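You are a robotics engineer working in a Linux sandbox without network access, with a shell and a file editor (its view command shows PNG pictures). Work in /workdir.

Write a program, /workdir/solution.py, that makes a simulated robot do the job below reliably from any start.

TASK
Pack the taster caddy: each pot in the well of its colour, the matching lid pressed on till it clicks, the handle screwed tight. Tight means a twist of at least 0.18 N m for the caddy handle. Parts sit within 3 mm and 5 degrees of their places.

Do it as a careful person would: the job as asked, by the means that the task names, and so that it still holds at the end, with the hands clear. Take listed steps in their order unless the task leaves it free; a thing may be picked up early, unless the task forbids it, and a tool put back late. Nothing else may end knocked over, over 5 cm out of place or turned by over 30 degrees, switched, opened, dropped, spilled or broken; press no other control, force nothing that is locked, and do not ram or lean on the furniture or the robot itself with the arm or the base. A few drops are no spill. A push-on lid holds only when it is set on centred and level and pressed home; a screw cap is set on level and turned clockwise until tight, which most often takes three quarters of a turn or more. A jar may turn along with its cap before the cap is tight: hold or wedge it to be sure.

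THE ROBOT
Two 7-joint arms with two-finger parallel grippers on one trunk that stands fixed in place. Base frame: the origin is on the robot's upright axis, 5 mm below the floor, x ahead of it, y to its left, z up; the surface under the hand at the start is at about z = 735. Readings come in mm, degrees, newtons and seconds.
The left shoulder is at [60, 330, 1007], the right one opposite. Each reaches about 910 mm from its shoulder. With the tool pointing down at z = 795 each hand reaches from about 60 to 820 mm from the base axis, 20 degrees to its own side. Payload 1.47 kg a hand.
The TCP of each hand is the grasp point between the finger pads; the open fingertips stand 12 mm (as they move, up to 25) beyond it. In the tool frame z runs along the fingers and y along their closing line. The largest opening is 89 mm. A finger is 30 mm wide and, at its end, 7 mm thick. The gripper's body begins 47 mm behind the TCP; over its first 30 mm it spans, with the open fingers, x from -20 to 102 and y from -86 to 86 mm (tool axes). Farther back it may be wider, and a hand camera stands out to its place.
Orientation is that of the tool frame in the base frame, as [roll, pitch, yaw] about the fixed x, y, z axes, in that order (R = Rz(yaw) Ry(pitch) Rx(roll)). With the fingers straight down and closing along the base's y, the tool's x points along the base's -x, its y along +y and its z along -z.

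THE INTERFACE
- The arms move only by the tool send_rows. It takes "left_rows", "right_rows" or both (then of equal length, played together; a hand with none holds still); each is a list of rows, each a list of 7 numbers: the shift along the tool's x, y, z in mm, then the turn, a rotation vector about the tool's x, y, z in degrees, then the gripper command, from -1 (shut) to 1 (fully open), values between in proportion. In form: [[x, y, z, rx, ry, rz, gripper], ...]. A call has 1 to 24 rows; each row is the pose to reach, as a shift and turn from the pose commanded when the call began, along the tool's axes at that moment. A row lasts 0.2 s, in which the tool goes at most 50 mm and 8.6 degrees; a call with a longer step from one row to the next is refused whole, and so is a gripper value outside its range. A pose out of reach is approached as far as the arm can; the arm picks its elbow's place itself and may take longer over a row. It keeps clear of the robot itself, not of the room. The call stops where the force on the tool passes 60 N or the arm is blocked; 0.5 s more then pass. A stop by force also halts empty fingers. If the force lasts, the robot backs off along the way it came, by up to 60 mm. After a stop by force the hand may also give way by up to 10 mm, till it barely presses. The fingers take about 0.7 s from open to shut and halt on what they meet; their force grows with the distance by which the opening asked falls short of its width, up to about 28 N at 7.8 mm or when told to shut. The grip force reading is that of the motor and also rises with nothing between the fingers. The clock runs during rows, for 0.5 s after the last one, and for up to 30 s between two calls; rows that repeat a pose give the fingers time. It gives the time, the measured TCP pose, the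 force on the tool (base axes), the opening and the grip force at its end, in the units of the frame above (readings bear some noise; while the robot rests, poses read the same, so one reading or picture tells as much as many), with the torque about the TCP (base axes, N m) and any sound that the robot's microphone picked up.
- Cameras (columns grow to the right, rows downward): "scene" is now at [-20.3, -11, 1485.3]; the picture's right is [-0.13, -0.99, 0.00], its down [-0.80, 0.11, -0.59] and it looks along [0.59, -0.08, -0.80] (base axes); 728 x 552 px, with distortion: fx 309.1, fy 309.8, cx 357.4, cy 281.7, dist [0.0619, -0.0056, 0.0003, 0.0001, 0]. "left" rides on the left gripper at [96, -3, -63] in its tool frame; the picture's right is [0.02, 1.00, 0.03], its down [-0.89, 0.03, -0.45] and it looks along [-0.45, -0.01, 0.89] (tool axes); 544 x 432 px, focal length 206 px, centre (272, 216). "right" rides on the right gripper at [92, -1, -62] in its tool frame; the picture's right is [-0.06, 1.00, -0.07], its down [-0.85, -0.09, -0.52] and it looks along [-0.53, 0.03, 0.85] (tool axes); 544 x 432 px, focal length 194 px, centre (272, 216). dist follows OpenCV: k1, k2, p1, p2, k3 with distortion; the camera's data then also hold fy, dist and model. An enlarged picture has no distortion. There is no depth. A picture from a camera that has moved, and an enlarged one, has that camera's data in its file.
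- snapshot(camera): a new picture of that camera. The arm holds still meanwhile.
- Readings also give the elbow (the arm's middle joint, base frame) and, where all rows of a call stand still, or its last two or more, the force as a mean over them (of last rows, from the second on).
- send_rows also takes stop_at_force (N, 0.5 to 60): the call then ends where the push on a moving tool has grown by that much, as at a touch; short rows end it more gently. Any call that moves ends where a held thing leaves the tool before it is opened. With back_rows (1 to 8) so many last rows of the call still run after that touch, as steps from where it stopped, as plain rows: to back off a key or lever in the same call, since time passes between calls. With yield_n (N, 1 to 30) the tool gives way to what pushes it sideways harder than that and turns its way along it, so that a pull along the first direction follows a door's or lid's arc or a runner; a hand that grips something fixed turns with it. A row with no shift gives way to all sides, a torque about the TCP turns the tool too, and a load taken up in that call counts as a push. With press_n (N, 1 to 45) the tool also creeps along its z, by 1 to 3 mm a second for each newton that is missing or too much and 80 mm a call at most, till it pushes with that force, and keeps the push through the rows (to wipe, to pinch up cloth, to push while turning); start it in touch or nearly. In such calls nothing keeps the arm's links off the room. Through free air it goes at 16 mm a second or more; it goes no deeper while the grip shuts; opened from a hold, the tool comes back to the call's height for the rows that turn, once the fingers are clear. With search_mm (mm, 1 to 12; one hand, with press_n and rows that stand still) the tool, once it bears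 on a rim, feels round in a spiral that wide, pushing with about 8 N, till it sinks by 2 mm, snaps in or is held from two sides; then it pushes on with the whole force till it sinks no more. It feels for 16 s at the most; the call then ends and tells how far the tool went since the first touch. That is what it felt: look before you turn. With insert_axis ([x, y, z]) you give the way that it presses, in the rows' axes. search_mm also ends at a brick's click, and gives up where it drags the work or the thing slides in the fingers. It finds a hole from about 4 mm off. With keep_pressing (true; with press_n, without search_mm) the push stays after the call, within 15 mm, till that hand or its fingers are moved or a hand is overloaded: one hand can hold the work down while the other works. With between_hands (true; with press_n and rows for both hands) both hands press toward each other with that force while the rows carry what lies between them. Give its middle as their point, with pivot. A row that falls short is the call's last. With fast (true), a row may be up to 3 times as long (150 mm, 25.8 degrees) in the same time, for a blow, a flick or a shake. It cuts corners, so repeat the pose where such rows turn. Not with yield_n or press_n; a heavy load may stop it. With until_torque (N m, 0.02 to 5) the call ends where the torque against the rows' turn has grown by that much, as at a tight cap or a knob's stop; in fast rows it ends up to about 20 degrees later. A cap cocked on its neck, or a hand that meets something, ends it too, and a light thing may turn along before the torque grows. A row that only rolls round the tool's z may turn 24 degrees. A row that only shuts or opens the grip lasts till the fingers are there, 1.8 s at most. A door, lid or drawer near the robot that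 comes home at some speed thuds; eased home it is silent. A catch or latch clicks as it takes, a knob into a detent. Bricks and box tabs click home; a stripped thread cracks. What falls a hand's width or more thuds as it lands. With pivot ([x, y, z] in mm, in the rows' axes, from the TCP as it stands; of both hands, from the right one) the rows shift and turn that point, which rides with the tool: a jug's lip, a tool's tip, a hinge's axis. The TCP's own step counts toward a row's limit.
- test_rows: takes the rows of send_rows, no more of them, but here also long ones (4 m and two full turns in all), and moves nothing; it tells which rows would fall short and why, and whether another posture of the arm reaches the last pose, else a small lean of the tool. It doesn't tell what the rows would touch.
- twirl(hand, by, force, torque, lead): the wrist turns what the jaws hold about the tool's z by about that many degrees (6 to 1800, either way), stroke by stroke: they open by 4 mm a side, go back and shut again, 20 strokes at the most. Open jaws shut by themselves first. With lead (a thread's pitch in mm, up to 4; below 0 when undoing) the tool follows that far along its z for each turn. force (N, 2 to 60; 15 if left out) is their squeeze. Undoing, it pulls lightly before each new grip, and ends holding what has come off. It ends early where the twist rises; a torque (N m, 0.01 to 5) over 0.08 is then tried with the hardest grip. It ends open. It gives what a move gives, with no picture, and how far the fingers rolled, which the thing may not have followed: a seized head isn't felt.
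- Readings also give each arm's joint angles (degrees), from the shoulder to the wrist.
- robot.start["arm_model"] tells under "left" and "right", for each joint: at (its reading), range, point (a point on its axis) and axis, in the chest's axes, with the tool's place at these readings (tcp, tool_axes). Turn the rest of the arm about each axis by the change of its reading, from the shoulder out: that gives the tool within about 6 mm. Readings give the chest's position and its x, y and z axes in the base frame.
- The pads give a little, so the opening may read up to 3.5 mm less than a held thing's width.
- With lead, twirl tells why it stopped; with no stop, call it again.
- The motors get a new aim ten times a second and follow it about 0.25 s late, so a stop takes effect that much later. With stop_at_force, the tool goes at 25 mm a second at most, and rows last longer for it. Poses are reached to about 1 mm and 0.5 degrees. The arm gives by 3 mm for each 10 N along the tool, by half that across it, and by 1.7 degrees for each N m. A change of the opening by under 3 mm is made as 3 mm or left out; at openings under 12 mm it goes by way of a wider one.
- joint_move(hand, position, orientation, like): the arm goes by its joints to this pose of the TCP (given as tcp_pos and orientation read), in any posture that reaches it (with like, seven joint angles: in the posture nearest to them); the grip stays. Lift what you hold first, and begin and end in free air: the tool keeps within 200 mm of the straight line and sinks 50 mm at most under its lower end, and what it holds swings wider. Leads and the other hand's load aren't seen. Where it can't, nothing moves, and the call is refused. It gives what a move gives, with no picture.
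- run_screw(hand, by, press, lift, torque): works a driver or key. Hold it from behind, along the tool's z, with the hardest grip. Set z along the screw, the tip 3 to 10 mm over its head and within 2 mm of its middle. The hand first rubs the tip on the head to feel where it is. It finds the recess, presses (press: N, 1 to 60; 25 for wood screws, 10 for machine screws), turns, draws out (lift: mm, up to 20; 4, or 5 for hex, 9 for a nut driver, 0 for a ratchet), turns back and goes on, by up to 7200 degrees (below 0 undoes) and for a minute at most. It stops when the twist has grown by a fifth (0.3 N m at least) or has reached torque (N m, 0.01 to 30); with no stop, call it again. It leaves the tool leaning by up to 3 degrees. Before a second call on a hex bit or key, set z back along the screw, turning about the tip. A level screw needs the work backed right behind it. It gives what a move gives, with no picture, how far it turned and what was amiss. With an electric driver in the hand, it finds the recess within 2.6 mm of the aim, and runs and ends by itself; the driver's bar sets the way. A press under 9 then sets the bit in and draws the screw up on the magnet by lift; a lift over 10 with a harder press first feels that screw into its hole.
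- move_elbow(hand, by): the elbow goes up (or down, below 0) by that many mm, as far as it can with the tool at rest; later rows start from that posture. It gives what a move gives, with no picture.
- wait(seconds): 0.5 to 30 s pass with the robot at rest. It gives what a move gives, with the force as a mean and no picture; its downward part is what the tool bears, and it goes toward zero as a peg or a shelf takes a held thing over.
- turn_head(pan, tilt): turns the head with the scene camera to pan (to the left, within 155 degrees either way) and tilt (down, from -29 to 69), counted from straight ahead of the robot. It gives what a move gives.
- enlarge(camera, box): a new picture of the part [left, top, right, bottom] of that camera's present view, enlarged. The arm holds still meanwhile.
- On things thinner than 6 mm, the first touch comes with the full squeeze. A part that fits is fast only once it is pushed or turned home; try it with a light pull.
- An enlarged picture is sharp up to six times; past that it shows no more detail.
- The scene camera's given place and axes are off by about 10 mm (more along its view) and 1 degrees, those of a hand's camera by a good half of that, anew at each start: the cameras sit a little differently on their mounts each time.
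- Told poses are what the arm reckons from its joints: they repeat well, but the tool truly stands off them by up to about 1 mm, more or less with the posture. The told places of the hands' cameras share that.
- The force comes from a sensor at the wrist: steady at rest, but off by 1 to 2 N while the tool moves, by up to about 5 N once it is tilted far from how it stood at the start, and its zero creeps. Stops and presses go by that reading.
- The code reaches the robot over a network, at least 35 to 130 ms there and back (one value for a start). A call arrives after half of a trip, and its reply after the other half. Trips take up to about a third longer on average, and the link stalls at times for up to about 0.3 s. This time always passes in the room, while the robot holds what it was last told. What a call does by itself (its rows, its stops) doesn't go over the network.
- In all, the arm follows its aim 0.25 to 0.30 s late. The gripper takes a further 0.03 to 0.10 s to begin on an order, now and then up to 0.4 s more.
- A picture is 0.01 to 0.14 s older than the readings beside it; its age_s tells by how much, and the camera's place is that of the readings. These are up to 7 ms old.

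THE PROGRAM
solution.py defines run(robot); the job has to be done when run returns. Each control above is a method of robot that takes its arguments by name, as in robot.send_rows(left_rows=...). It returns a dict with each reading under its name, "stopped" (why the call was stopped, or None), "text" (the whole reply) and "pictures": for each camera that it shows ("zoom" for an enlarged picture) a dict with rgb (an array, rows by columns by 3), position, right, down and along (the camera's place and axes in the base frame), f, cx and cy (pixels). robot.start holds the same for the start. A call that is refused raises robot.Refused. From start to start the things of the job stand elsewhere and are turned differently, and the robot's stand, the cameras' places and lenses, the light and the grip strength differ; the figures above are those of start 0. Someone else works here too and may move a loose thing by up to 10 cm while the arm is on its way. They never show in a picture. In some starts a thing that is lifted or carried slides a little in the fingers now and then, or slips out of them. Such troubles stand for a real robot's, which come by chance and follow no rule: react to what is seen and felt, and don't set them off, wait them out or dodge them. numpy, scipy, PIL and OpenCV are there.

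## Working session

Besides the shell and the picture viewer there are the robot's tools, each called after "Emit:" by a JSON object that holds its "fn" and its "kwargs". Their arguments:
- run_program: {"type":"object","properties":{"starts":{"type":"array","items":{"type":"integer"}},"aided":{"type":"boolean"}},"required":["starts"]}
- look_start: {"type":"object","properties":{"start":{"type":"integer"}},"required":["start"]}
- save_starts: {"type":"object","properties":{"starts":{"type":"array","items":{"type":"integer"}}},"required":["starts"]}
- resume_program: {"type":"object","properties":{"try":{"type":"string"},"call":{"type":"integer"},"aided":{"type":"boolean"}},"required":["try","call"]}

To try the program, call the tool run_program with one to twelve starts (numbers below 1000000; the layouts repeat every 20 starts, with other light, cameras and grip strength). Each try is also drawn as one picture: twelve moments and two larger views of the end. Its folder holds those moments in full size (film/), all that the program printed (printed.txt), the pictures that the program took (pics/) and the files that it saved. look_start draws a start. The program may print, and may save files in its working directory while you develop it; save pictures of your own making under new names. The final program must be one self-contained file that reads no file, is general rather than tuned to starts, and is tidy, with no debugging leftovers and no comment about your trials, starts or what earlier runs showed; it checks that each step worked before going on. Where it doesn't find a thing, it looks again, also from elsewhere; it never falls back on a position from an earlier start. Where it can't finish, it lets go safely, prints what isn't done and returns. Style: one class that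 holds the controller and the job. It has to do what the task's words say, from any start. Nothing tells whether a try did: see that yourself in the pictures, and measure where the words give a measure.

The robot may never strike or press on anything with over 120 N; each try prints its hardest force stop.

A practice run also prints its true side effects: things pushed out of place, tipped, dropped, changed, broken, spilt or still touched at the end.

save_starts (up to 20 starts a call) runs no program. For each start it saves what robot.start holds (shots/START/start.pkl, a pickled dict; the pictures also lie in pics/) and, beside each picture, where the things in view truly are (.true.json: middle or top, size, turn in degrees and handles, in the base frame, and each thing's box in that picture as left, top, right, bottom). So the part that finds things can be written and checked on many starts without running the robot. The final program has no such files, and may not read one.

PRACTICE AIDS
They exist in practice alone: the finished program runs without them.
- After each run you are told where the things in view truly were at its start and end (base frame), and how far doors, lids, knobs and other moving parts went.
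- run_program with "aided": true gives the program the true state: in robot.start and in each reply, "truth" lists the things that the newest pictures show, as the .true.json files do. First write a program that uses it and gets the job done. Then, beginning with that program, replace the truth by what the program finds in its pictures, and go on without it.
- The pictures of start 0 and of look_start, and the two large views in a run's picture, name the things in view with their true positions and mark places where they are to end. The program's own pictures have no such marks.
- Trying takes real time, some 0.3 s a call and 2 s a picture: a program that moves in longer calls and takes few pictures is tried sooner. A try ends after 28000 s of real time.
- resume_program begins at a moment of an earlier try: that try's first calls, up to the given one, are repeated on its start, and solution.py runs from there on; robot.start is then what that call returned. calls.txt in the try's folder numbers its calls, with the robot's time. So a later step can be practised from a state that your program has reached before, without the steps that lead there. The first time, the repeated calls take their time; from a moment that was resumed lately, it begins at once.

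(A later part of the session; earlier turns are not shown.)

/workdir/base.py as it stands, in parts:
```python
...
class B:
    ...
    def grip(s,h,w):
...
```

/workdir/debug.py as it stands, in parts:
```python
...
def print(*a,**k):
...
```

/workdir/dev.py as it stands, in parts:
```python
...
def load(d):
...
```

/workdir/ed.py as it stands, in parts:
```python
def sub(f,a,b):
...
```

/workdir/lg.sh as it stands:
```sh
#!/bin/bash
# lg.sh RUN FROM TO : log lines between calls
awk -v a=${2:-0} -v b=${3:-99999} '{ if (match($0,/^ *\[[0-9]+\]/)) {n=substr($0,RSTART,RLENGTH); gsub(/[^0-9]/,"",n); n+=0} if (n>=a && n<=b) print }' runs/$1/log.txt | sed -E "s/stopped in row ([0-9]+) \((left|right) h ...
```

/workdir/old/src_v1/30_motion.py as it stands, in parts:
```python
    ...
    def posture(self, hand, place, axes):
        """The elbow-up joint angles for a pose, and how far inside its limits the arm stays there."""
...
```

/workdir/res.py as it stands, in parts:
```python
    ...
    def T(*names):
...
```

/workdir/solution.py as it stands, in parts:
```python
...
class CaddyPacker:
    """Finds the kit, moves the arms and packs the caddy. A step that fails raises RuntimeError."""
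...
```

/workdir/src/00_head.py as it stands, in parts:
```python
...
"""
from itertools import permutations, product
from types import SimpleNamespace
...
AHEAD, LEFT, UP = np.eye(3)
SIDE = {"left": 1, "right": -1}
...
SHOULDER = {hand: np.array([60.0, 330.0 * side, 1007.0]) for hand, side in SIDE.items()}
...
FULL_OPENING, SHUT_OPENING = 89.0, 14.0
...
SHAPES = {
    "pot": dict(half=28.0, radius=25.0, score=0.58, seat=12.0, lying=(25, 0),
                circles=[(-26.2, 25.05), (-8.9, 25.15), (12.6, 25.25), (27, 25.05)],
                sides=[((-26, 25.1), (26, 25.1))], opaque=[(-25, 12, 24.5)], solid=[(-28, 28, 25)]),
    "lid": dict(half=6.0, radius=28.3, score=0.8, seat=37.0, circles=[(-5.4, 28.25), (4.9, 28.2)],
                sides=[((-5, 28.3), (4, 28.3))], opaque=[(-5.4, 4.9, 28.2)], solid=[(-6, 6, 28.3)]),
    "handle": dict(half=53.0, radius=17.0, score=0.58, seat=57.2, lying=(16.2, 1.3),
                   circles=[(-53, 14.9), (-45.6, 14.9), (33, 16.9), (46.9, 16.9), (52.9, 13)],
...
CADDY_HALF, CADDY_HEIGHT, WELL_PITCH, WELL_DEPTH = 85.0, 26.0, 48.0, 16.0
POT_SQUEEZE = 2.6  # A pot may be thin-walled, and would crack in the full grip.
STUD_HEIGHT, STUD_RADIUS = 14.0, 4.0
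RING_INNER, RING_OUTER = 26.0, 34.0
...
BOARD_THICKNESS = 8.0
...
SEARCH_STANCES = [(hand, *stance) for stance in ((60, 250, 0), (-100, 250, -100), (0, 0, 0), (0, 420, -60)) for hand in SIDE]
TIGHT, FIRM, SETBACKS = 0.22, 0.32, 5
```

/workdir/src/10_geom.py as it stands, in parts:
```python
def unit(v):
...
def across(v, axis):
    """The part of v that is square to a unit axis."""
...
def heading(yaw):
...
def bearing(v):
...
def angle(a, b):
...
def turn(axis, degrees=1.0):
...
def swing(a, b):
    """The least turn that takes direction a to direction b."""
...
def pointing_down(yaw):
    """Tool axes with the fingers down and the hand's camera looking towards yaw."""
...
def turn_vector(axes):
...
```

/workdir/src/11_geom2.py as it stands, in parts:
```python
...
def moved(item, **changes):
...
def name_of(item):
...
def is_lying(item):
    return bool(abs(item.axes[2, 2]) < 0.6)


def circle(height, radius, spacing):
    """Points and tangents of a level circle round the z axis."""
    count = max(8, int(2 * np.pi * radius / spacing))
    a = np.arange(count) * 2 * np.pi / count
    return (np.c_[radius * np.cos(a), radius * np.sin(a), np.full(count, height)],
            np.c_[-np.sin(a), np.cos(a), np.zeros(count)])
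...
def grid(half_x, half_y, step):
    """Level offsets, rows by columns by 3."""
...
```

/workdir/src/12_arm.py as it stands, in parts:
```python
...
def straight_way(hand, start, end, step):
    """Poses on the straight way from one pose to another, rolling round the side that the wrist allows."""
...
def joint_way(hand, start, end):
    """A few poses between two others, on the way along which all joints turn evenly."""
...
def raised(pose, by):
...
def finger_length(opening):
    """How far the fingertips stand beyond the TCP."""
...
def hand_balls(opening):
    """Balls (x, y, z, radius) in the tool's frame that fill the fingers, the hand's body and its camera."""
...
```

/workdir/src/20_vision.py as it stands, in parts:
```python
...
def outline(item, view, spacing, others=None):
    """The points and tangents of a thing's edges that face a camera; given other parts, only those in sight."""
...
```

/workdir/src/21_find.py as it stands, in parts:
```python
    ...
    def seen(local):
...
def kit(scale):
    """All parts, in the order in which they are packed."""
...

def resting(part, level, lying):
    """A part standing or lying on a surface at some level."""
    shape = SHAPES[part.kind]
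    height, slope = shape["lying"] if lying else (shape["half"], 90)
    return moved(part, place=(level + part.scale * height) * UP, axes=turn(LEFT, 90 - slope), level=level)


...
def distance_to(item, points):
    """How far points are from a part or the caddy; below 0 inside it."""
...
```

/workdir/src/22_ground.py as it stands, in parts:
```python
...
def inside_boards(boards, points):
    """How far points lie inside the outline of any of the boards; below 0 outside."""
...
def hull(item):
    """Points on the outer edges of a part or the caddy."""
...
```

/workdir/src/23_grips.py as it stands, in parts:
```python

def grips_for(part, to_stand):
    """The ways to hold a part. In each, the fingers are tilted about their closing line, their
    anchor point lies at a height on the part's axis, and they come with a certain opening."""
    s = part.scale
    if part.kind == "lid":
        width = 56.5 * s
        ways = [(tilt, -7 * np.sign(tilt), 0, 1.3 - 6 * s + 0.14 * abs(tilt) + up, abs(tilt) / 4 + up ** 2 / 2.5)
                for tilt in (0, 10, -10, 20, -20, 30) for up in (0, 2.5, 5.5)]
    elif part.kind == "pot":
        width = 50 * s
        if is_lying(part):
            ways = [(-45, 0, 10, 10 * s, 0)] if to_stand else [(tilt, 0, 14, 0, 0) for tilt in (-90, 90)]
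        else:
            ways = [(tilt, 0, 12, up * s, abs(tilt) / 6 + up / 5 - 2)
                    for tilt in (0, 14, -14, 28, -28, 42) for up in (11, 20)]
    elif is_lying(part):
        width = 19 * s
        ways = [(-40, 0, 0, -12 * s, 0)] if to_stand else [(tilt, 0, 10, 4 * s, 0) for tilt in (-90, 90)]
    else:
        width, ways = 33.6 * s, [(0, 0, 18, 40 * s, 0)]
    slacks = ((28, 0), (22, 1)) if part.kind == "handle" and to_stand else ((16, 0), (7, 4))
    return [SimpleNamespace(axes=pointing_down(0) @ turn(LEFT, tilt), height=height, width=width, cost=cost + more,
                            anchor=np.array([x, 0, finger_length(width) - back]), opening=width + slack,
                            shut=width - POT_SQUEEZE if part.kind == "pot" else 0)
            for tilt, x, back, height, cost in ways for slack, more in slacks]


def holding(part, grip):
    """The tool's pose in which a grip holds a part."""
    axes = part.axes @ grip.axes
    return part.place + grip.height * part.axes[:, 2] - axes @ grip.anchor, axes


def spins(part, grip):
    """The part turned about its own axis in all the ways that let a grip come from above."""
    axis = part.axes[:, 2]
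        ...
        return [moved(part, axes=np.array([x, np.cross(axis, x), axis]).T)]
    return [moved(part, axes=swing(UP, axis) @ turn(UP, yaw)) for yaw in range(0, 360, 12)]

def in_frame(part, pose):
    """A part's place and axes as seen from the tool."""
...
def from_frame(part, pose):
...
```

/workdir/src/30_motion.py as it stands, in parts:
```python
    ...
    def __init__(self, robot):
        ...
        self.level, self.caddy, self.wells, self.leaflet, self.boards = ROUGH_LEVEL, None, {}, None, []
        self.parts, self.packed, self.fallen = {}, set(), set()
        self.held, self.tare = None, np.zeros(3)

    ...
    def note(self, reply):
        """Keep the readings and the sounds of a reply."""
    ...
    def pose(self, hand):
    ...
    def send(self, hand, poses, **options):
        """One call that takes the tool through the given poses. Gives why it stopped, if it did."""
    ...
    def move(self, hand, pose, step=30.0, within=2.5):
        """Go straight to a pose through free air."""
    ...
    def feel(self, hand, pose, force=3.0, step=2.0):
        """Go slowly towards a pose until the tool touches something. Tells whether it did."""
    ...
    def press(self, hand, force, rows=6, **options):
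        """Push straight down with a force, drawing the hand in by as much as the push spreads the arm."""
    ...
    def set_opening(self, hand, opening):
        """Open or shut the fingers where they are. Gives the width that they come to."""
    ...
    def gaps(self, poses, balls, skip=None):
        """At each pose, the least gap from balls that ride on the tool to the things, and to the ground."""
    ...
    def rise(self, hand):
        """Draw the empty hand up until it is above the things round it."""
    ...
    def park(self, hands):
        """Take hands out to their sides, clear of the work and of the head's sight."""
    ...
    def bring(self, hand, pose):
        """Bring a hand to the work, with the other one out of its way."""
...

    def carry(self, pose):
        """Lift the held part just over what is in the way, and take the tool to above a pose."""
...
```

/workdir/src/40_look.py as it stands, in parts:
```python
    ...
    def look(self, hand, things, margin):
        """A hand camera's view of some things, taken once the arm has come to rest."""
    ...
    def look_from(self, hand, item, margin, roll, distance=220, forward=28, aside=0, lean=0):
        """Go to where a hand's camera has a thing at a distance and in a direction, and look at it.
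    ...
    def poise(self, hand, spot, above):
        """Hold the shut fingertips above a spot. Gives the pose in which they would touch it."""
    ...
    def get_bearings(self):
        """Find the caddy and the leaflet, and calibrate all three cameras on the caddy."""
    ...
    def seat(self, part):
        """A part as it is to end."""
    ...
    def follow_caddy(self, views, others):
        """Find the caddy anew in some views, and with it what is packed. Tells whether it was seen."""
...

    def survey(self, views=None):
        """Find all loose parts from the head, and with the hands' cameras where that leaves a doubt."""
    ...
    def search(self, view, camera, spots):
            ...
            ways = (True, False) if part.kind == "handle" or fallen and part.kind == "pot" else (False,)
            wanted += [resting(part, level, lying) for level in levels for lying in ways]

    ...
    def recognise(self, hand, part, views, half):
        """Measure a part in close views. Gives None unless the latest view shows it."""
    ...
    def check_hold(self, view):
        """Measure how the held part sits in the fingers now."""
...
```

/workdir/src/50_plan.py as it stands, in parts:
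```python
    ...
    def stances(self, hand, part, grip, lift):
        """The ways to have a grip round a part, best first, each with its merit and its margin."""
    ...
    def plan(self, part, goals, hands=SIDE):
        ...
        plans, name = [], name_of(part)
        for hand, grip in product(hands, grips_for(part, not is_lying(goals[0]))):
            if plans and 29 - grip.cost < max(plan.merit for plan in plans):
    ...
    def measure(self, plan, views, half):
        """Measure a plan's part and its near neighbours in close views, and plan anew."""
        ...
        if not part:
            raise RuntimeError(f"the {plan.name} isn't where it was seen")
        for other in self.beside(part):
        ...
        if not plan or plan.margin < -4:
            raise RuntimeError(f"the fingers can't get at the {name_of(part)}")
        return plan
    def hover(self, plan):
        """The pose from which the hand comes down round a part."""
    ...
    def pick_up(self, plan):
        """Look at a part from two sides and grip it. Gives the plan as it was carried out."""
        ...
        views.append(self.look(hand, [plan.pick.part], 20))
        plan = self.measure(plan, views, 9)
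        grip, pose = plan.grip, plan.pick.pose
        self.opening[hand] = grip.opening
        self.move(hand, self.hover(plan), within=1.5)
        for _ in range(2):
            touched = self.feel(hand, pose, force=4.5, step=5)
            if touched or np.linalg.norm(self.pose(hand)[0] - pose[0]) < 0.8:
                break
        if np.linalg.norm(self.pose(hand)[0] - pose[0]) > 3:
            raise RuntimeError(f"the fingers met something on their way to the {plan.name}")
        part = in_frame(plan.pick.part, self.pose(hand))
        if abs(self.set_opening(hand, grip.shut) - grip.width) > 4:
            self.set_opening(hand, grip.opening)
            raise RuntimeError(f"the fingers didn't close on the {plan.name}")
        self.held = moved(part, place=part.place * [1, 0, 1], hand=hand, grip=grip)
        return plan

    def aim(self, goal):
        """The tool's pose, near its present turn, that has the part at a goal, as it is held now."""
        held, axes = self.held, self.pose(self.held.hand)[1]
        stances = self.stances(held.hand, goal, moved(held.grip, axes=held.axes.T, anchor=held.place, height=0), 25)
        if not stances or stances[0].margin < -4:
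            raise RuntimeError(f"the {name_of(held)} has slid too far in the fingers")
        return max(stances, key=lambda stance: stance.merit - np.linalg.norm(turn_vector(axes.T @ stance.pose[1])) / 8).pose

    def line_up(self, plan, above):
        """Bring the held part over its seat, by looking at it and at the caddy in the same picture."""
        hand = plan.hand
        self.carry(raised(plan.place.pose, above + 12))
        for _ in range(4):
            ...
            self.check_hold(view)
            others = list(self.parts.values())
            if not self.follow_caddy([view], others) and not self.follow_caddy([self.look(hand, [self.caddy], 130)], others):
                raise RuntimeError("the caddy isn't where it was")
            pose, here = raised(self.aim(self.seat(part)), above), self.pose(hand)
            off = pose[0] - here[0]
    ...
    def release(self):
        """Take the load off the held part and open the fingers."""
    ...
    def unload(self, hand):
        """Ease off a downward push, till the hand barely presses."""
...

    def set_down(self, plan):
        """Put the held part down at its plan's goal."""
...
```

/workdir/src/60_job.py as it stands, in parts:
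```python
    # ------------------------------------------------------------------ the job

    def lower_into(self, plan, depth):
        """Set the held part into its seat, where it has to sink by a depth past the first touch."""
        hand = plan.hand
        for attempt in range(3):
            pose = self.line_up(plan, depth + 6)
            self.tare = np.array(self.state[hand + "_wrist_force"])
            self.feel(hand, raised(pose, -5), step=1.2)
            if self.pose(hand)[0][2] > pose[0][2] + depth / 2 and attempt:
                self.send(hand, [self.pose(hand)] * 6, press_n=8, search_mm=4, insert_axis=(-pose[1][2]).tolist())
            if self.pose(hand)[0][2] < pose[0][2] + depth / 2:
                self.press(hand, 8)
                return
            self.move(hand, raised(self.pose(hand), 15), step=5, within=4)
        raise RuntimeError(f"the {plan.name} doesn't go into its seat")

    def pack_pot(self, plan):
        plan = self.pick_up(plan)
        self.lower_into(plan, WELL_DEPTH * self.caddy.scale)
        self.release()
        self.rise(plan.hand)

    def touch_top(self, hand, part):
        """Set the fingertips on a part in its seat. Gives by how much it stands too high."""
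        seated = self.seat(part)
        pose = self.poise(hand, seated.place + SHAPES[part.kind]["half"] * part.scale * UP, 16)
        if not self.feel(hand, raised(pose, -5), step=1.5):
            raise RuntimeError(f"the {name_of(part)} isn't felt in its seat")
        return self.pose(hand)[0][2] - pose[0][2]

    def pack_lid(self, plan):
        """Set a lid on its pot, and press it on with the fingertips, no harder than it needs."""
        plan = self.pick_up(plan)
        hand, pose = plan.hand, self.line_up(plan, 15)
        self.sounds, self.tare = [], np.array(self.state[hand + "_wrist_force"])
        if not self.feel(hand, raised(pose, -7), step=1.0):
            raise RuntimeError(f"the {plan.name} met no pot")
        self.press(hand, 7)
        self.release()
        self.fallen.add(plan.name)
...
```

```bash
cd /workdir && python3 mont.py 3 600 shots/14/pics/*scene.png shots/19/pics/*scene.png shots/8/pics/*scene.png shots/12/pics/*scene.png shots/13/pics/*scene.png shots/18/pics/*scene.png && python3 - <<'E'
import json,glob
names=set()
for k in range(20):
    for f in glob.glob(f'shots/{k}/pics/*scene.true.json'):
        d=json.load(open(f)); d=d if isinstance(d,list) else d.get('things',d)
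        names|={t['name'] for t in d}
        c=[t for t in d if t['name']=='taster caddy']; print(k,c[0]['centre'] if c else None,end='; ')
print(names)
E
```

```text
0 [601.0, -33.0, 757.0]; 1 [629.0, 45.0, 760.0]; 2 [580.0, 130.0, 747.0]; 3 [607.0, 26.0, 746.0]; 4 [618.0, -115.0, 748.0]; 5 [615.0, 39.0, 745.0]; 6 [586.0, -28.0, 749.0]; 7 [668.0, -205.0, 744.0]; 8 [578.0, 66.0, 741.0]; 9 [536.0, -55.0, 750.0]; 10 [496.0, 112.0, 743.0]; 11 [445.0, -55.0, 747.0]; 12 [642.0, -111.0, 740.0]; 13 [407.0, 28.0, 740.0]; 14 [698.0, -51.0, 743.0]; 15 [606.0, -30.0, 741.0]; 16 [596.0, -257.0, 760.0]; 17 [557.0, 189.0, 757.0]; 18 [503.0, 118.0, 742.0]; 19 [695.0, 27.0, 748.0]; {'red cracker pot', 'brown mailer left wall top', 'caddy parts board', 'green cracker pot', 'taster caddy', 'caddy leaflet', 'brown mailer left inner wall', 'green pot lid', 'red pot lid', 'brown mailer left outer wall', 'brown mailer lid', 'orange cracker pot', 'cream cracker pot', 'orange pot lid', 'caddy handle', 'brown mailer left back ear', 'cream pot lid', 'brown mailer tuck flap', 'brown mailer left lid wing'}
```

View /workdir/tmp/m.png

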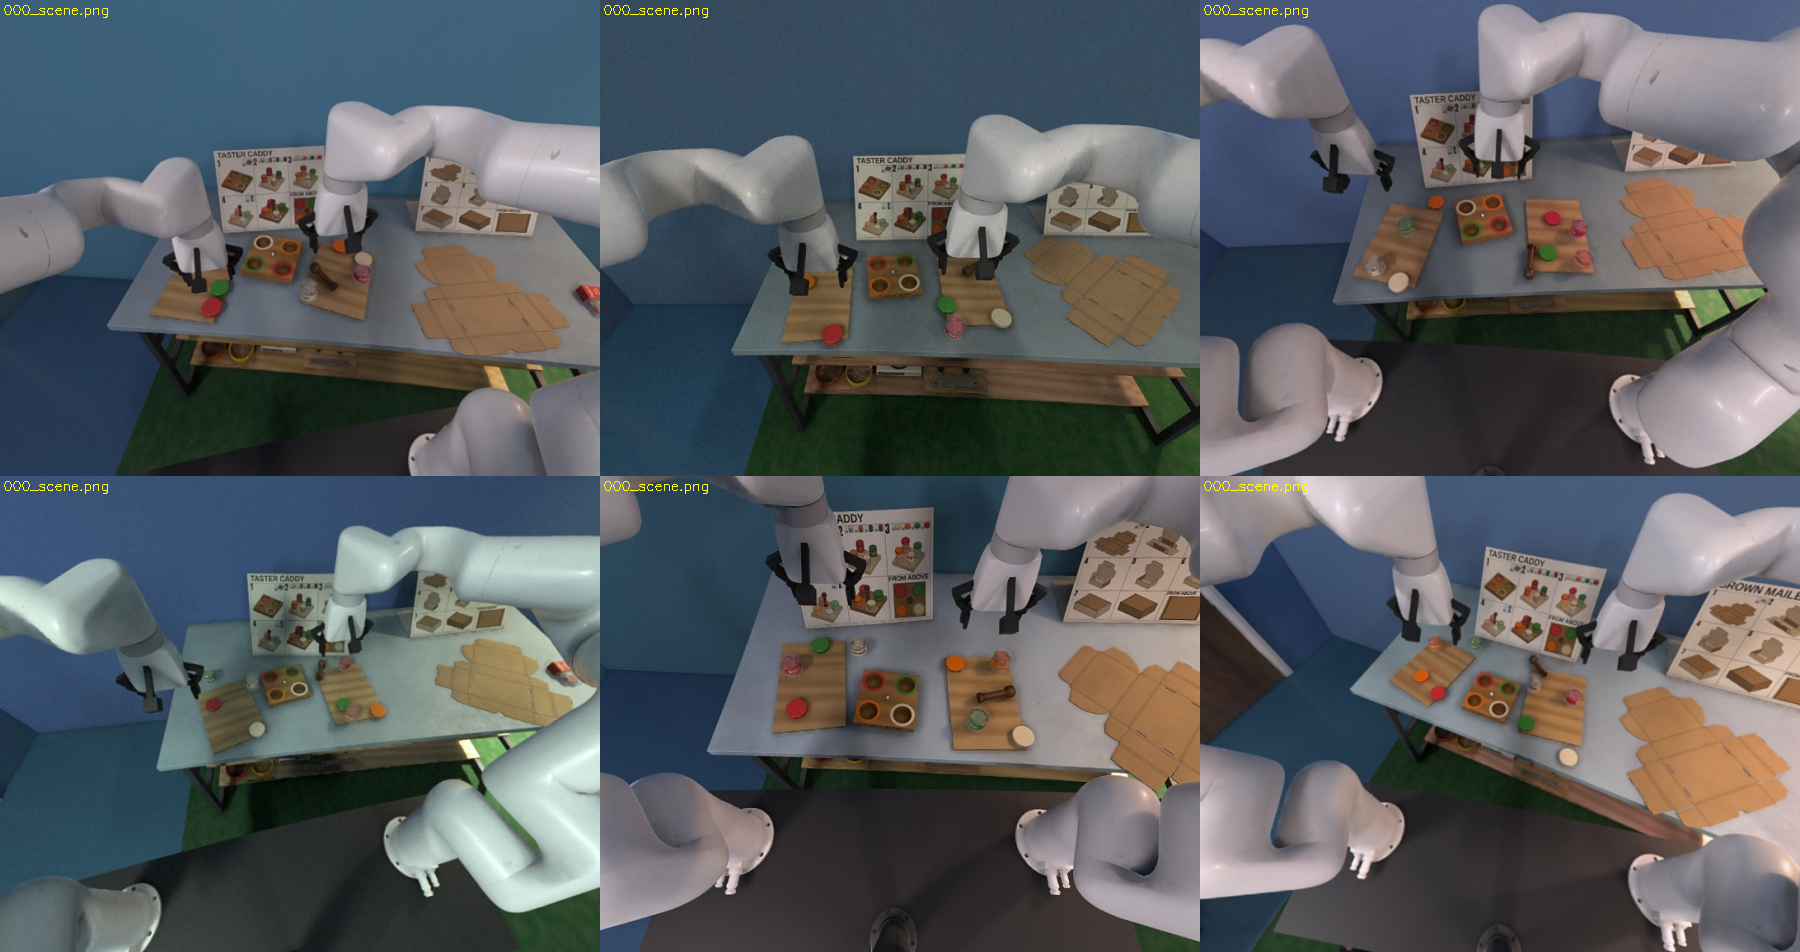

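```bash
cd /workdir && mkdir -p old/v019 && cp src/*.py old/v019/ && cat ed.py && python3 - <<'E'
from ed import sub
# --- shapes
sub('00','''seat=12.0, lying=(25, 0),''','''seat=12.0, lying=90.0,''')
sub('00','''score=0.8, seat=37.0, circles''','''score=0.8, seat=37.0, lying=90.0, circles''')
sub('00','''seat=57.2, lying=(16.2, 1.3),''','''seat=53.0, lying=88.7,''')
sub('00','''STUD_HEIGHT, STUD_RADIUS = 14.0, 4.0''','''STUD_HEIGHT, STUD_RADIUS, THREAD_LENGTH, THREAD_PITCH = 14.0, 4.0, 4.2, 1.5''')
sub('00','''TIGHT, FIRM, SETBACKS = 0.22, 0.32, 5''','''TIGHT, FIRM = 0.22, 0.32
MOST_STEPS, MOST_REPEATS = 45, 5''')
sub('11','''def circle(height''','''def is_upright(item):
    return bool(item.axes[2, 2] >= 0.6)


def circle(height''') if 'def circle(height' in open('src/11_geom2.py').read() else None
sub('21','''def resting(part, level, lying):
    """A part standing or lying on a surface at some level."""
    shape = SHAPES[part.kind]
    height, slope = shape["lying"] if lying else (shape["half"], 90)
    return moved(part, place=(level + part.scale * height) * UP, axes=turn(LEFT, 90 - slope), level=level)
''','''def resting(part, level, tilt):
    """A part at some tilt, with its lowest point on a surface at some level."""
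    part = moved(part, place=np.zeros(3), axes=turn(LEFT, tilt), level=level, tilt=tilt)
    return moved(part, place=(level - hull(part)[:, 2].min()) * UP)
''')
# --- grips
s=open('src/23_grips.py').read()
a=s.index('def grips_for'); b=s.index('def holding')
s=s[:a]+'''def grips_for(part, to_stand):
    """The ways to hold a part that is to end upright, or else lying.

    In each, the fingers are tilted about their closing line, and a point of theirs (across the
    finger, and back from its tip) lies at a height on the part's axis."""
    s, lying, upright = part.scale, is_lying(part), is_upright(part)
    width = s * {"pot": 50, "lid": 56.5, "handle": 33.6 if upright else 19}[part.kind]
    if upright:
        ways = {"pot": [(tilt, 0, 12, up * s, abs(tilt) / 6 + up / 5 - 2)
                        for tilt in (0, 14, -14, 28, -28, 42) for up in (11, 20)],
                "lid": [(tilt, -7 * np.sign(tilt), 0, 1.3 - 6 * s + 0.14 * abs(tilt) + up, abs(tilt) / 4 + up ** 2 / 2.5)
                        for tilt in (0, 10, -10, 20, -20, 30) for up in (0, 2.5, 5.5)],
                "handle": [(0, 0, 18, 40 * s, 0)]}
    elif lying and to_stand:
        ways = {"pot": [(tilt, 0, 10, 10 * s, 0) for tilt in (-40, 50)],
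                "lid": [(tilt, -10 * np.sign(tilt), 0, 5 - 6 * s, 0) for tilt in (-32, 48)],
                "handle": [(-40, 0, 0, -12 * s, 0)]}
    elif lying:
        ways = {"pot": [(tilt, 0, 14, 0, abs(abs(tilt) - 90) / 6) for tilt in (-110, -90, -70, 70, 90, 110)],
                "lid": [(tilt, 0, 8, 0, abs(abs(tilt) - 90) / 6) for tilt in (-115, -90, -65, 65, 90, 115)],
                "handle": [(tilt, 0, back, up * s, abs(up - 4) / 6 + 5 - back / 2)
                           for tilt in (-90, 90) for up in (4, -10, -24) for back in (10, 5)]}
    else:
        ways = {} if to_stand else {
            "pot": [(tilt, 0, 10, -10 * s, 0) for tilt in (140, -130)],
            "lid": [(tilt, 10 * np.sign(tilt), 0, 6 * s - 5, 0) for tilt in (148, -132)],
            "handle": [(140, 0, 0, 0, 0)]}
    slacks = ((28, 0), (22, 1)) if part.kind == "handle" and to_stand else ((16, 0), (7, 4))
    return [SimpleNamespace(axes=pointing_down(0) @ turn(LEFT, tilt), height=height, width=width, cost=cost + more,
                            anchor=np.array([x, 0, finger_length(width) - back]), opening=width + slack,
                            shut=width - POT_SQUEEZE if part.kind == "pot" else 0)
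            for tilt, x, back, height, cost in ways.get(part.kind, ()) for slack, more in slacks]


'''+s[b:]
s=s.replace("axes=swing(UP, axis) @ turn(UP, yaw))","axes=part.axes @ turn(UP, yaw))")
open('src/23_grips.py','w').write(s)
# --- carry
s=open('src/30_motion.py').read()
a=s.index('    def carry(')
s=s[:a]+'''    def hop(self, stops):
        """The poses on a way through some stops, each raised just enough for the held part to clear all things."""
        held, load = self.held, hull(self.held)
        balls = np.vstack([hand_balls(held.grip.width), np.c_[load, np.zeros(len(load))]])
        way = stops[:1] + [pose for a, b in zip(stops, stops[1:]) for pose in straight_way(held.hand, a, b, 20)]
        steps, lifts = np.arange(len(way)), np.zeros(len(way))
        low = steps
        while len(low) and lifts.max() < 140:
            things, ground = self.gaps([raised(way[k], lifts[k]) for k in low], balls, name_of(held))
            low = low[(things < 16) | (ground < 10)]
            lifts[low] += 6
        lifts = (lifts - 16 * (np.abs(steps[:, None] - steps) - 1).clip(0)).max(1)
        return [raised(pose, lift) for pose, lift in zip(way, lifts)], lifts

    def carry(self, pose):
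        """Take the held part to a pose, or to above it, on a way that is short, low and easy for the arm."""
        hand, start = self.held.hand, raised(self.pose(self.held.hand), 15)
        middle, side = (start[0] + pose[0]) / 2, heading(bearing(pose[0] - start[0]) + 90)
        straight = straight_way(hand, start, pose, 20)
        detours = [[], joint_way(hand, start, pose)]
        detours += [[(middle + by * side, straight[len(straight) // 2][1])] for by in (50, -50, 100, -100)]
        detours += [[(middle - back * AHEAD, axes) for _, axes in (start, pose)] for back in (60, 140)]
        routes = []
        for detour in detours:
            way, lifts = self.hop([start, *detour, pose])
            eases = [posture(hand, *stop)[1] for stop in way]
            lack = min(min(eases) + 5, min(eases) - min(eases[0], eases[-1], 9) + 3, 139 - lifts.max(), 0)
            routes.append((1000 * lack - lifts.sum() - 30 * len(way), way))
        way = max(routes, key=lambda route: route[0])[1]
        self.move(hand, way[0], step=10, within=5)
        for k in range(1, len(way), 24):
            self.send(hand, way[k:k + 24])
        self.move(hand, way[-1], within=5)

'''
open('src/30_motion.py','w').write(s)
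E
grep -n "is_upright" src/*.py; python3 - <<'E'
import json,glob
mx={}
for f in glob.glob('shots/*/pics/*.true.json'):
    d=json.load(open(f)); d=d if isinstance(d,list) else d.get('things',d)
    for t in d:
        if 'pot' in t['name'] or 'handle' in t['name']: mx.setdefault(t['name'].split()[-1],set()).add(t['tilt'])
print({k:sorted(v) for k,v in mx.items()})
E
```

```text
def sub(f,a,b):
    import glob
    f=f if '.' in f else glob.glob(f'/workdir/src/{f}*.py')[0]
    s=open(f).read(); assert s.count(a)==1,(f,a,s.count(a)); open(f,'w').write(s.replace(a,b))
src/11_geom2.py:19:def is_upright(item):
src/23_grips.py:8:    s, lying, upright = part.scale, is_lying(part), is_upright(part)
{'pot': [0, 9, 10, 11, 12, 13, 14, 15, 16], 'lid': [0, 3, 7, 8, 9, 10, 11, 12, 13], 'handle': [83, 89, 93, 94]}
```

```bash
cd /workdir && python3 - <<'E'
from ed import sub
sub('11','''def is_upright(item):
    return bool(item.axes[2, 2] >= 0.6)


''','')
sub('11','''    return bool(abs(item.axes[2, 2]) < 0.6)
''','''    return bool(abs(item.axes[2, 2]) < 0.6)


def is_upright(item):
    return bool(item.axes[2, 2] >= 0.6)
''')
sub('23','''"handle": 33.6 if upright else 19}''','''"handle": 33.6 if upright else 19, "caddy": 2 * STUD_RADIUS}''')
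sub('23','''                "handle": [(0, 0, 18, 40 * s, 0)]}''','''                "handle": [(0, 0, 18, 40 * s, 0)],
                "caddy": [(tilt, -7 * np.sign(tilt), 0, 2.5 + 0.14 * tilt, tilt / 4) for tilt in (0, 10, 20, 30)]}''')
s=open('src/50_plan.py').read()
a=s.index('        plan = self.measure(plan, views, 9)'); b=s.index('    def aim(')
s=s[:a]+'''        plan = self.measure(plan, views, 9)
        part = in_frame(plan.pick.part, self.close_on(plan))
        self.held = moved(part, place=part.place * [1, 0, 1], hand=hand, grip=plan.grip)
        return plan

    def close_on(self, plan):
        """Come down round a thing and grip it. Gives the tool's pose before the fingers shut."""
        hand, grip, pose = plan.hand, plan.grip, plan.pick.pose
        self.opening[hand] = grip.opening
        self.move(hand, self.hover(plan), within=1.5)
        self.tare = np.array(self.state[hand + "_wrist_force"])
        for _ in range(2):
            touched = self.feel(hand, pose, force=4.5, step=5)
            if touched or np.linalg.norm(self.pose(hand)[0] - pose[0]) < 0.8:
                break
        reached = self.pose(hand)
        if np.linalg.norm(reached[0] - pose[0]) > 3:
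            self.mistrust(plan.pick.part, f"the fingers met something on their way to the {plan.name}")
        if abs(self.set_opening(hand, grip.shut) - grip.width) > 4:
            self.set_opening(hand, grip.opening)
            self.mistrust(plan.pick.part, f"the fingers didn't close on the {plan.name}")
        return reached

    def mistrust(self, part, trouble):
        """Give up a step because a part isn't as it was seen."""
        self.mistaken.append(part)
        raise RuntimeError(trouble)

'''+s[b:]
s=s.replace('''            raise RuntimeError(f"the {plan.name} isn't where it was seen")''','''            self.mistrust(plan.pick.part, f"the {plan.name} isn't where it was seen")''')
s=s.replace('''            raise RuntimeError(f"the fingers can't get at the {name_of(part)}")''','''            self.mistrust(part, f"the fingers can't get at the {name_of(part)}")''')
a=s.index('    def set_down(')
s=s[:a]+'''    def set_down(self, goal, pose):
        """Put the held part down at a goal, with the tool in about the given pose."""
        hand = self.held.hand
        self.carry(raised(pose, 20))
        self.check_hold(self.look(hand, [from_frame(self.held, self.pose(hand))], 15))
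        self.tare = np.array(self.state[hand + "_wrist_force"])
        pose = self.aim(goal)
        if np.linalg.norm(turn_vector(self.pose(hand)[1].T @ pose[1])) > 8:
            self.carry(raised(pose, 20))
        self.move(hand, raised(pose, max(self.pose(hand)[0][2] - pose[0][2], 15)))
        if self.feel(hand, raised(pose, 8), force=4.5, step=5) or not self.feel(hand, raised(pose, -12), step=1):
            raise RuntimeError(f"there is no room to put down the {name_of(goal)}")
        self.release()
        self.rise(hand)

    def free_places(self, part, lying):
        """A few ways for a part to stand or lie on a board, well away from its edges and from other things."""
        spots = (grid(260, 440, 20) + [*self.caddy.place[:2], self.level + 20]).reshape(-1, 3)
        room = np.minimum(self.room(spots, name_of(part)), inside_boards(self.boards, spots) + 10)
        reach = np.min([np.linalg.norm(spots - shoulder, axis=1) for shoulder in SHOULDER.values()], axis=0)
        merit = room.clip(None, 100) - np.abs(reach - 560) / 8 - np.linalg.norm(spots - part.place, axis=1) / 20
        chosen = []
        for k in np.argsort(-merit):
            if room[k] > (66 if lying else 40) and all(np.linalg.norm(spots[k] - spot) > 70 for spot in chosen):
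                chosen.append(spots[k])
        rest = resting(part, self.level + BOARD_THICKNESS, SHAPES[part.kind]["lying"] if lying else 0)
        return [moved(rest, place=np.r_[spot[:2], rest.place[2]], axes=turn(UP, yaw) @ rest.axes)
                for spot in chosen[:5] for yaw in (range(0, 360, 20) if lying else [0])]

'''
open('src/50_plan.py','w').write(s)
sub('30','''self.parts, self.packed, self.fallen = {}, set(), set()''','''self.parts, self.packed, self.fallen, self.silent, self.mistaken = {}, set(), set(), set(), []''')
open('src/60_job.py','w').write('''    # ------------------------------------------------------------------ the job

    def is_seated(self, part):
        """Whether a part is in its seat, fastened or not."""
        off = part.place - self.seat(part).place
        return np.linalg.norm(off[:2]) < 4 and abs(off[2]) < 7 and angle(part.axes[:, 2], UP) < 6

    def lower_into(self, plan, depth, proud=0.0):
        """Set the held part into its seat. It has to sink by a depth past the first touch, and then stands proud."""
        hand = plan.hand
        for attempt in range(3):
            pose = raised(self.line_up(plan, proud + depth + 6), proud)
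            self.tare = np.array(self.state[hand + "_wrist_force"])
            self.feel(hand, raised(pose, -5), step=1.2)
            if self.pose(hand)[0][2] > pose[0][2] + depth / 2 and attempt:
                self.send(hand, [self.pose(hand)] * 6, press_n=8, search_mm=4, insert_axis=(-pose[1][2]).tolist())
            if self.pose(hand)[0][2] < pose[0][2] + depth / 2:
                self.press(hand, 8)
                return
            self.move(hand, raised(self.pose(hand), 15), step=5, within=4)
        raise RuntimeError(f"the {plan.name} doesn't go into its seat")

    def pack_pot(self, plan):
        """Put a pot into its well, and see that it stands there."""
        plan = self.pick_up(plan)
        hand, pot = plan.hand, plan.pick.part
        if self.is_seated(pot):
            return self.release()
        self.lower_into(plan, WELL_DEPTH * pot.scale)
        self.release()
        self.rise(hand)
        view = self.look(hand, [self.seat(pot), self.caddy], 8)
        self.follow_caddy([view], list(self.parts.values()))
        self.fallen.discard(plan.name)
        found = self.recognise(hand, self.seat(pot), [view], 6)
        if not found or not self.is_seated(found):
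            self.fallen.add(plan.name)
            raise RuntimeError(f"the {plan.name} doesn't stand in its well")

    def touch_top(self, hand, part):
        """Set the fingertips on a part in its seat. Gives by how much it stands too high."""
        seated = self.seat(part)
        pose = self.poise(hand, seated.place + SHAPES[part.kind]["half"] * part.scale * UP, 16)
        if not self.feel(hand, raised(pose, -5), step=1.5):
            raise RuntimeError(f"the {name_of(part)} isn't felt in its seat")
        return self.pose(hand)[0][2] - pose[0][2]

    def pack_lid(self, plan):
        """Set a lid on its pot, and press it on with the fingertips, no harder than it needs."""
        plan = self.pick_up(plan)
        hand, pose = plan.hand, self.line_up(plan, 15)
        self.sounds, self.tare = [], np.array(self.state[hand + "_wrist_force"])
        if not self.feel(hand, raised(pose, -7), step=1.0):
            pot = name_of(moved(plan.pick.part, kind="pot"))
            self.packed.discard(pot)
            self.fallen.add(pot)
            raise RuntimeError(f"the {plan.name} met no pot")
        self.press(hand, 7)
        self.release()
        self.fallen.add(plan.name)
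        if self.touch_top(hand, plan.place.part) > 5:
            self.press(hand, 10)
        for force in LID_PUSHES:
            self.press(hand, force)
            if self.clicked():
                break
        self.unload(hand)
        self.rise(hand)
        if self.clicked():
            self.silent.discard(plan.name)
        elif plan.name not in self.silent:
            self.silent.add(plan.name)
            raise RuntimeError(f"the {plan.name} didn't click")

    def clicked(self):
        return any("snap" in sound or "click" in sound for sound in self.sounds)

    def pack_handle(self, plan):
        """Set the handle on its stud, unless it is there already, and screw it tight."""
        plan = self.pick_up(plan)
        hand, handle = plan.hand, plan.pick.part
        if not self.is_seated(handle):
            self.lower_into(plan, (STUD_HEIGHT - THREAD_LENGTH) * handle.scale, THREAD_LENGTH * handle.scale)
        self.unload(hand)
        self.held, self.parts["handle"] = None, self.seat(handle)
        self.fallen.add("handle")
        for _ in range(5):
            if self.note(self.robot.twirl(hand=hand, by=720, force=25, lead=THREAD_PITCH, torque=0.12))["stopped"]:
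                break
        self.opening[hand] = self.state[hand + "_width"]
        twist = self.tighten(hand)
        self.unload(hand)
        self.set_opening(hand, plan.grip.opening)
        high = self.touch_top(hand, handle)
        self.rise(hand)
        if twist < TIGHT or high > 2.8:
            raise RuntimeError("the handle didn't come tight")

    def tighten(self, hand):
        """Turn the handle on by degrees, pressing down so that the caddy stays. Gives the twist reached."""
        idle = self.note(self.robot.wait(seconds=0.5))[hand + "_ft_torque"][2]
        self.set_opening(hand, 0)
        self.press(hand, 12)
        twists = [0]
        while twists[-1] < FIRM and len(twists) < 32:
            place, axes = self.pose(hand)
            place += 0.12 * across(self.state[hand + "_wrist_force"] - self.tare, UP)
            self.send(hand, [(place, axes @ turn(UP, 0.6 * k)) for k in (1, 2, 2)], press_n=12)
            twists.append(self.state[hand + "_ft_torque"][2] - idle)
        return max(twists)

    def stand_up(self, part):
        """Put a part down upright where it can be packed from; or, as a first step, lay it where that can be done."""
        goals = [goal for goal in self.free_places(part, lying=False) if self.plan(goal, [self.seat(part)])]
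        plan = self.plan(part, goals)
        if not is_upright(part) and (not plan or plan.margin < 2 or plan.pick.ease < 8):
            plan = plan if plan and name_of(part) in self.laid else self.plan_to_lay(part) or plan
        self.shift(part, plan)

    def plan_to_lay(self, part):
        """A plan for laying a part where it is easily stood up."""
        goals = self.free_places(part, lying=True)
        eases = [max((min(stance.ease, 40) + min(stance.margin, 8) for hand in SIDE for grip in grips_for(goal, True)[::2]
                      for stance in self.stances(hand, goal, grip, 80)), default=-50) for goal in goals]
        for lack in (12, 25, 40):
            plan = self.plan(part, [goal for goal, ease in zip(goals, eases) if ease > max(max(eases) - lack, 4)])
            if plan:
                return plan

    def shift(self, part, plan):
        """Take a part to a free place."""
        if not plan:
            self.mistrust(part, f"the {name_of(part)} is out of reach")
        plan = self.pick_up(plan)
        self.set_down(plan.place.part, plan.place.pose)
        self.laid = {plan.name} if is_lying(plan.place.part) else set()
        self.fallen.add(plan.name)

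    def caddy_shift(self):
        """The least slide, clear of boards and loose parts, that has the handle's seat well within reach."""
        caddy, handle = self.caddy, self.seat(kit(self.caddy.scale)[-1])
        above = holding(handle, grips_for(handle, True)[0])[0] + 66 * UP
        rim = outline(moved(caddy, place=np.r_[caddy.place[:2], self.level + 10]), None, 12)[0]
        loose = [part for name, part in self.parts.items() if name not in self.packed]

        def gap(shift):
            points = np.vstack([rim + k * shift for k in (0.3, 0.6, 1)])
            return min([4, -inside_boards(self.boards, points).max()] + [distance_to(p, points).min() for p in loose])

        def merit(shift):
            ease = max(posture(hand, above + shift, pointing_down(180))[1] for hand in SIDE)
            length = np.linalg.norm(shift)
            return min(ease, 12) - length / 4 - 8 * (length > 0) - 4 * (length > 42) + 5 * gap(shift)

        return max(grid(130, 70, 7)[:19].reshape(-1, 3), key=merit) if merit(0 * UP) < 24 else 0 * UP

    def draw_in(self, shift):
        """Slide the caddy over the table by its stud."""
        plan = self.plan(self.caddy, [self.caddy])
        if not plan:
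            raise RuntimeError("the caddy is out of reach")
        hand, before = plan.hand, self.caddy.place
        self.bring(hand, self.hover(plan))
        self.see_caddy(hand, self.look(hand, [self.caddy], 8))
        plan = self.plan(self.caddy, [self.caddy], [hand])
        if not plan or np.linalg.norm(self.caddy.place - before) > 8:
            raise RuntimeError("the caddy has moved")
        place, axes = self.close_on(plan)
        self.feel(hand, (place + shift, axes), force=15, step=3)
        self.set_opening(hand, plan.grip.opening)
        self.caddy = moved(self.caddy, place=self.caddy.place + across(self.pose(hand)[0] - place, UP))
        self.rise(hand)
        self.set_opening(hand, FULL_OPENING)
        self.see_caddy(hand, self.look(hand, [self.caddy], 20))

    def next_step(self):
        """Pack the easiest of the parts whose turn it is (pots, then lids, then the handle), or make that possible."""
        due = [part for part in kit(self.caddy.scale) if name_of(part) not in self.packed]
        parts = [self.parts[name_of(part)] for part in due if part.kind == due[0].kind and name_of(part) in self.parts]
        if not parts:
            raise RuntimeError(f"the {name_of(due[0])} can't be found")
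        shift = self.caddy_shift()
        if shift.any():
            return self.draw_in(shift)
        parts = [part for part in parts if distance_to(self.caddy, part.place * [1, 1, 0] + self.level * UP) < 0] or parts
        plans = [self.plan(part, [self.seat(part)]) for part in parts if is_upright(part)]
        plan = max(filter(None, plans), default=None, key=lambda plan: plan.merit + (
            plan.place.part.place - self.caddy.place) @ unit(self.caddy.place - plan.pick.part.place) / 20)
        if not plan:
            return self.stand_up(parts[0])
        handle = self.parts.get("handle")
        if handle and plan.name != "handle" and distance_to(handle, hull(plan.pick.part)).min() < 8:
            clearing = self.plan_to_lay(handle)
            if clearing:
                return self.shift(handle, clearing)
        {"pot": self.pack_pot, "lid": self.pack_lid, "handle": self.pack_handle}[due[0].kind](plan)
        self.parts[plan.name] = self.seat(plan.pick.part)
        self.packed.add(plan.name)

    def let_go(self):
        """Put down what a hand still holds: at a free place, or failing that where it is."""
        if self.held:
            self.fallen.add(name_of(self.held))
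            part = from_frame(self.held, self.pose(self.held.hand))
            for goal in self.free_places(part, lying=not is_upright(part)):
                with suppress(RuntimeError):
                    if self.held:
                        self.set_down(goal, self.aim(goal))
        if self.held:
            self.feel(self.held.hand, raised(self.pose(self.held.hand), -100), step=4)
            self.release()

    def run(self):
        names = [name_of(part) for part in kit(1)]
        troubles, surveyed = Counter(), False
        for _ in range(MOST_STEPS):
            if len(self.packed) == len(names) or MOST_REPEATS in troubles.values():
                break
            try:
                if not surveyed:
                    self.let_go()
                    self.survey(None if "scene" in self.camera_error else self.get_bearings())
                    surveyed = True
                self.next_step()
            except (RuntimeError, self.robot.Refused) as trouble:
                print(f"Looking again: {trouble}.")
                troubles[str(trouble)] += 1
                surveyed = False
        for finish in (self.let_go, lambda: self.park(SIDE)):
            with suppress(RuntimeError, self.robot.Refused):
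                finish()
        left = [name for name in names if name not in self.packed - self.silent]
        print("Not done: " + ", ".join(left) + "." if left else "The caddy is packed.")


def run(robot):
    CaddyPacker(robot).run()
''')
sub('00','''from itertools''','''from collections import Counter
from contextlib import suppress
from itertools''')
sub('00','''TIGHT, FIRM = 0.22, 0.32''','''LID_PUSHES = (13, 21, 29, 36, 41, 45)
TIGHT, FIRM = 0.22, 0.32''')
sub('30','''        self.held, self.tare''','''        self.laid = set()
        self.held, self.tare''')
sub('50','''            others = list(self.parts.values())
            if not self.follow_caddy([view], others) and not self.follow_caddy([self.look(hand, [self.caddy], 130)], others):
                raise RuntimeError("the caddy isn't where it was")
''','''            self.see_caddy(hand, view)
''')
sub('50','''        for hand, grip in product(hands, grips_for(part, not is_lying(goals[0]))):''','''        for hand, grip in product(hands, grips_for(part, all(map(is_upright, goals)))):''')
sub('40','''    def survey(self''','''    def see_caddy(self, hand, view):
        """Follow the caddy in a hand's view, or else in a wider one."""
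        others = list(self.parts.values())
        if not self.follow_caddy([view], others) and not self.follow_caddy([self.look(hand, [self.caddy], 130)], others):
            raise RuntimeError("the caddy isn't where it was")

    def survey(self''')
sub('40','''resting(part, level, lying) for level in levels for lying in ways]''','''resting(part, level, lying * SHAPES[part.kind]["lying"]) for level in levels for lying in ways]''')
E
./lg.sh 019_start6 45 60 120; cat > tmp/flip.py <<'E'
F=np.diag([1.,-1,-1])
s.silent,s.mistaken,s.laid=set(),[],set()
s.survey()
for n in ('red lid','green pot'):
    s.parts[n]=moved(s.parts[n],axes=s.parts[n].axes@F)
    for k in range(2):
        s.stand_up(s.parts[n]); T('scene',n.replace(' ',' pot ') if 'lid' in n else 'green cr')
    for roll in (-60,30): v=s.look_from('left' if s.parts[n].place[1]>0 else 'right',s.parts[n],30,roll,200)
E
python3 res.py runs/019_start6 48 tmp/flip.py
```

```text
[48] t67 follow_caddy: True caddy [585.7 -28.9 754.7] tilt 0.0 sc 0.84 r 0.00 ERR [-0.3 -0.9 -0.5] T0 yaw 16.6
[48] t67 search: scene orange pot:1.18 red lid:1.07 green lid:1.06 cream lid:1.04 orange lid:1.04 green pot:0.96 cream p
[51] t89 recognise: 1 green pot [ 589.5 -342.2 764.6] tilt 0.0 sc 0.69 r 1.19 ERR [-0.5 -0.2 -0.4] T0
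[55] t93 recognise: 2 green pot [ 589.5 -342.1 764.9] tilt 0.0 sc 0.66 r 1.13 ERR [-0.5 -0.1 -0.1] T0
[58] t99 pick_up: green pot right tilt 0 h 11.4 open 68 merit 27.3 margin 10.7 ease 26,28 w 51.7/51.8
state from call 48
```

Emit:
{"fn": "resume_program", "kwargs": {"try": "runs/019_start6", "call": 48, "aided": true}}

```text
start 6: the program ran to its end; ended at 69 s after 4 calls; force stops 0; side effects: none; picture: runs/022_start6/film.png
truly, at the start (base frame, mm): taster caddy middle [586.0, -28.0, 749.0], turned -163.0 degrees; red cracker pot middle [710.0, -392.0, 757.0], turned -146.0 degrees; green cracker pot middle [590.0, -342.0, 765.0], turned -19.0 degrees; orange cracker pot middle [554.0, 257.0, 765.0], turned -103.0 degrees; cream cracker pot middle [739.0, 235.0, 765.0], turned -74.0 degrees; red pot lid middle [499.0, 135.0, 742.0], turned 169.0 degrees; green pot lid middle [490.0, -324.0, 742.0], turned -39.0 degrees; orange pot lid middle [751.0, 162.0, 742.0], turned 36.0 degrees; cream pot lid middle [482.0, -215.0, 742.0], turned -63.0 degrees; caddy handle middle [604.0, -182.0, 748.0], turned 143.0 degrees; brown mailer left lid wing middle [537.0, -513.0, 729.0], turned to 0.0 degrees (shut 90.0, open 0.0); caddy parts board middle [620.0, -263.0, 732.0], turned -83.0 degrees; caddy parts board middle [629.0, 210.0, 732.0], turned -89.0 degrees; brown mailer left back ear middle [475.0, -579.0, 729.0], turned to 0.0 degrees (shut 90.0, open 0.0); brown mailer tuck flap middle [670.0, -505.0, 729.0], turned to -0.0 degrees (shut 90.0, open 0.0); brown mailer lid middle [625.0, -573.0, 729.0], turned to -0.0 degrees (shut 90.0, open 0.0)
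truly, at the end (base frame, mm): taster caddy middle [586.0, -28.0, 749.0], turned -163.0 degrees; red cracker pot middle [710.0, -392.0, 757.0], turned -146.0 degrees; green cracker pot middle [590.0, -342.0, 765.0], turned -19.0 degrees; orange cracker pot middle [554.0, 257.0, 765.0], turned -103.0 degrees; cream cracker pot middle [739.0, 235.0, 765.0], turned -74.0 degrees; red pot lid middle [499.0, 135.0, 742.0], turned 169.0 degrees; green pot lid middle [490.0, -324.0, 742.0], turned -39.0 degrees; orange pot lid middle [751.0, 162.0, 742.0], turned 36.0 degrees; cream pot lid middle [482.0, -215.0, 742.0], turned -63.0 degrees; caddy handle middle [604.0, -182.0, 748.0], turned 143.0 degrees; brown mailer left front ear middle [379.0, -724.0, 729.0], turned to -0.0 degrees (shut 90.0, open 0.0); brown mailer left inner wall middle [375.0, -617.0, 729.0], turned to 0.0 degrees (shut 90.0, open 0.0); brown mailer left wall top middle [399.0, -633.0, 729.0], turned to 0.0 degrees (shut 90.0, open 0.0); brown mailer left outer wall middle [424.0, -650.0, 729.0], turned to 0.0 degrees (shut 90.0, open 0.0); brown mailer left back ear middle [475.0, -579.0, 729.0], turned to 0.0 degrees (shut 90.0, open 0.0); brown mailer front wall middle [480.0, -792.0, 729.0], turned to 0.0 degrees (shut 90.0, open 0.0)
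truly, parts that move: brown mailer left lid wing turns from 90 (shut) to 0 (open) degrees: 0 at the start, 0 to 0 on the way, 0 at the end; brown mailer left back ear turns from 90 (shut) to 0 (open) degrees: 0 at the start, 0 to 0 on the way, 0 at the end; brown mailer tuck flap turns from 90 (shut) to 0 (open) degrees: -0 at the start, -0 to -0 on the way, -0 at the end; brown mailer lid turns from 90 (shut) to 0 (open) degrees: -0 at the start, -0 to -0 on the way, -0 at the end; brown mailer left inner wall turns from 90 (shut) to 0 (open) degrees: 0 at the start, 0 to 0 on the way, 0 at the end; brown mailer left front ear turns from 90 (shut) to 0 (open) degrees: -0 at the start, -0 to -0 on the way, -0 at the end; brown mailer left wall top turns from 90 (shut) to 0 (open) degrees: 0 at the start, 0 to 0 on the way, 0 at the end; brown mailer left outer wall turns from 90 (shut) to 0 (open) degrees: 0 at the start, 0 to 0 on the way, 0 at the end
Traceback (most recent call last):
  File "solution.py", line 1605, in run
    s.survey()
    ~~~~~~~~^^
  File "solution.py", line 1069, in survey
    self.search(plan, "scene", (grid(400, 600, 200)[1:] + [480, 0, 0]).reshape(-1, 3))
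    ~~~~~~~~~~~^^^^^^^^^^^^^^^^^^^^^^^^^^^^^^^^^^^^^^^^^^^^^^^^^^^^^^^^^^^^^^^^^^^^^^^
  File "solution.py", line 1567, in g
    s._before=s.held; o=f(s,*a,**k); m=after(s,o,*a)
                        ~^^^^^^^^^^
  File "solution.py", line 1098, in search
    for part in find_parts(wanted, sure, view, spots, self.palette[camera], allowed):
                                                      ~~~~~~~~~~~~^^^^^^^^
KeyError: 'scene'
```

```bash
cd /workdir && sed -i '/^s.survey()/d' tmp/flip.py && python3 res.py runs/019_start6 51 tmp/flip.py
```

```text
state from call 51
```

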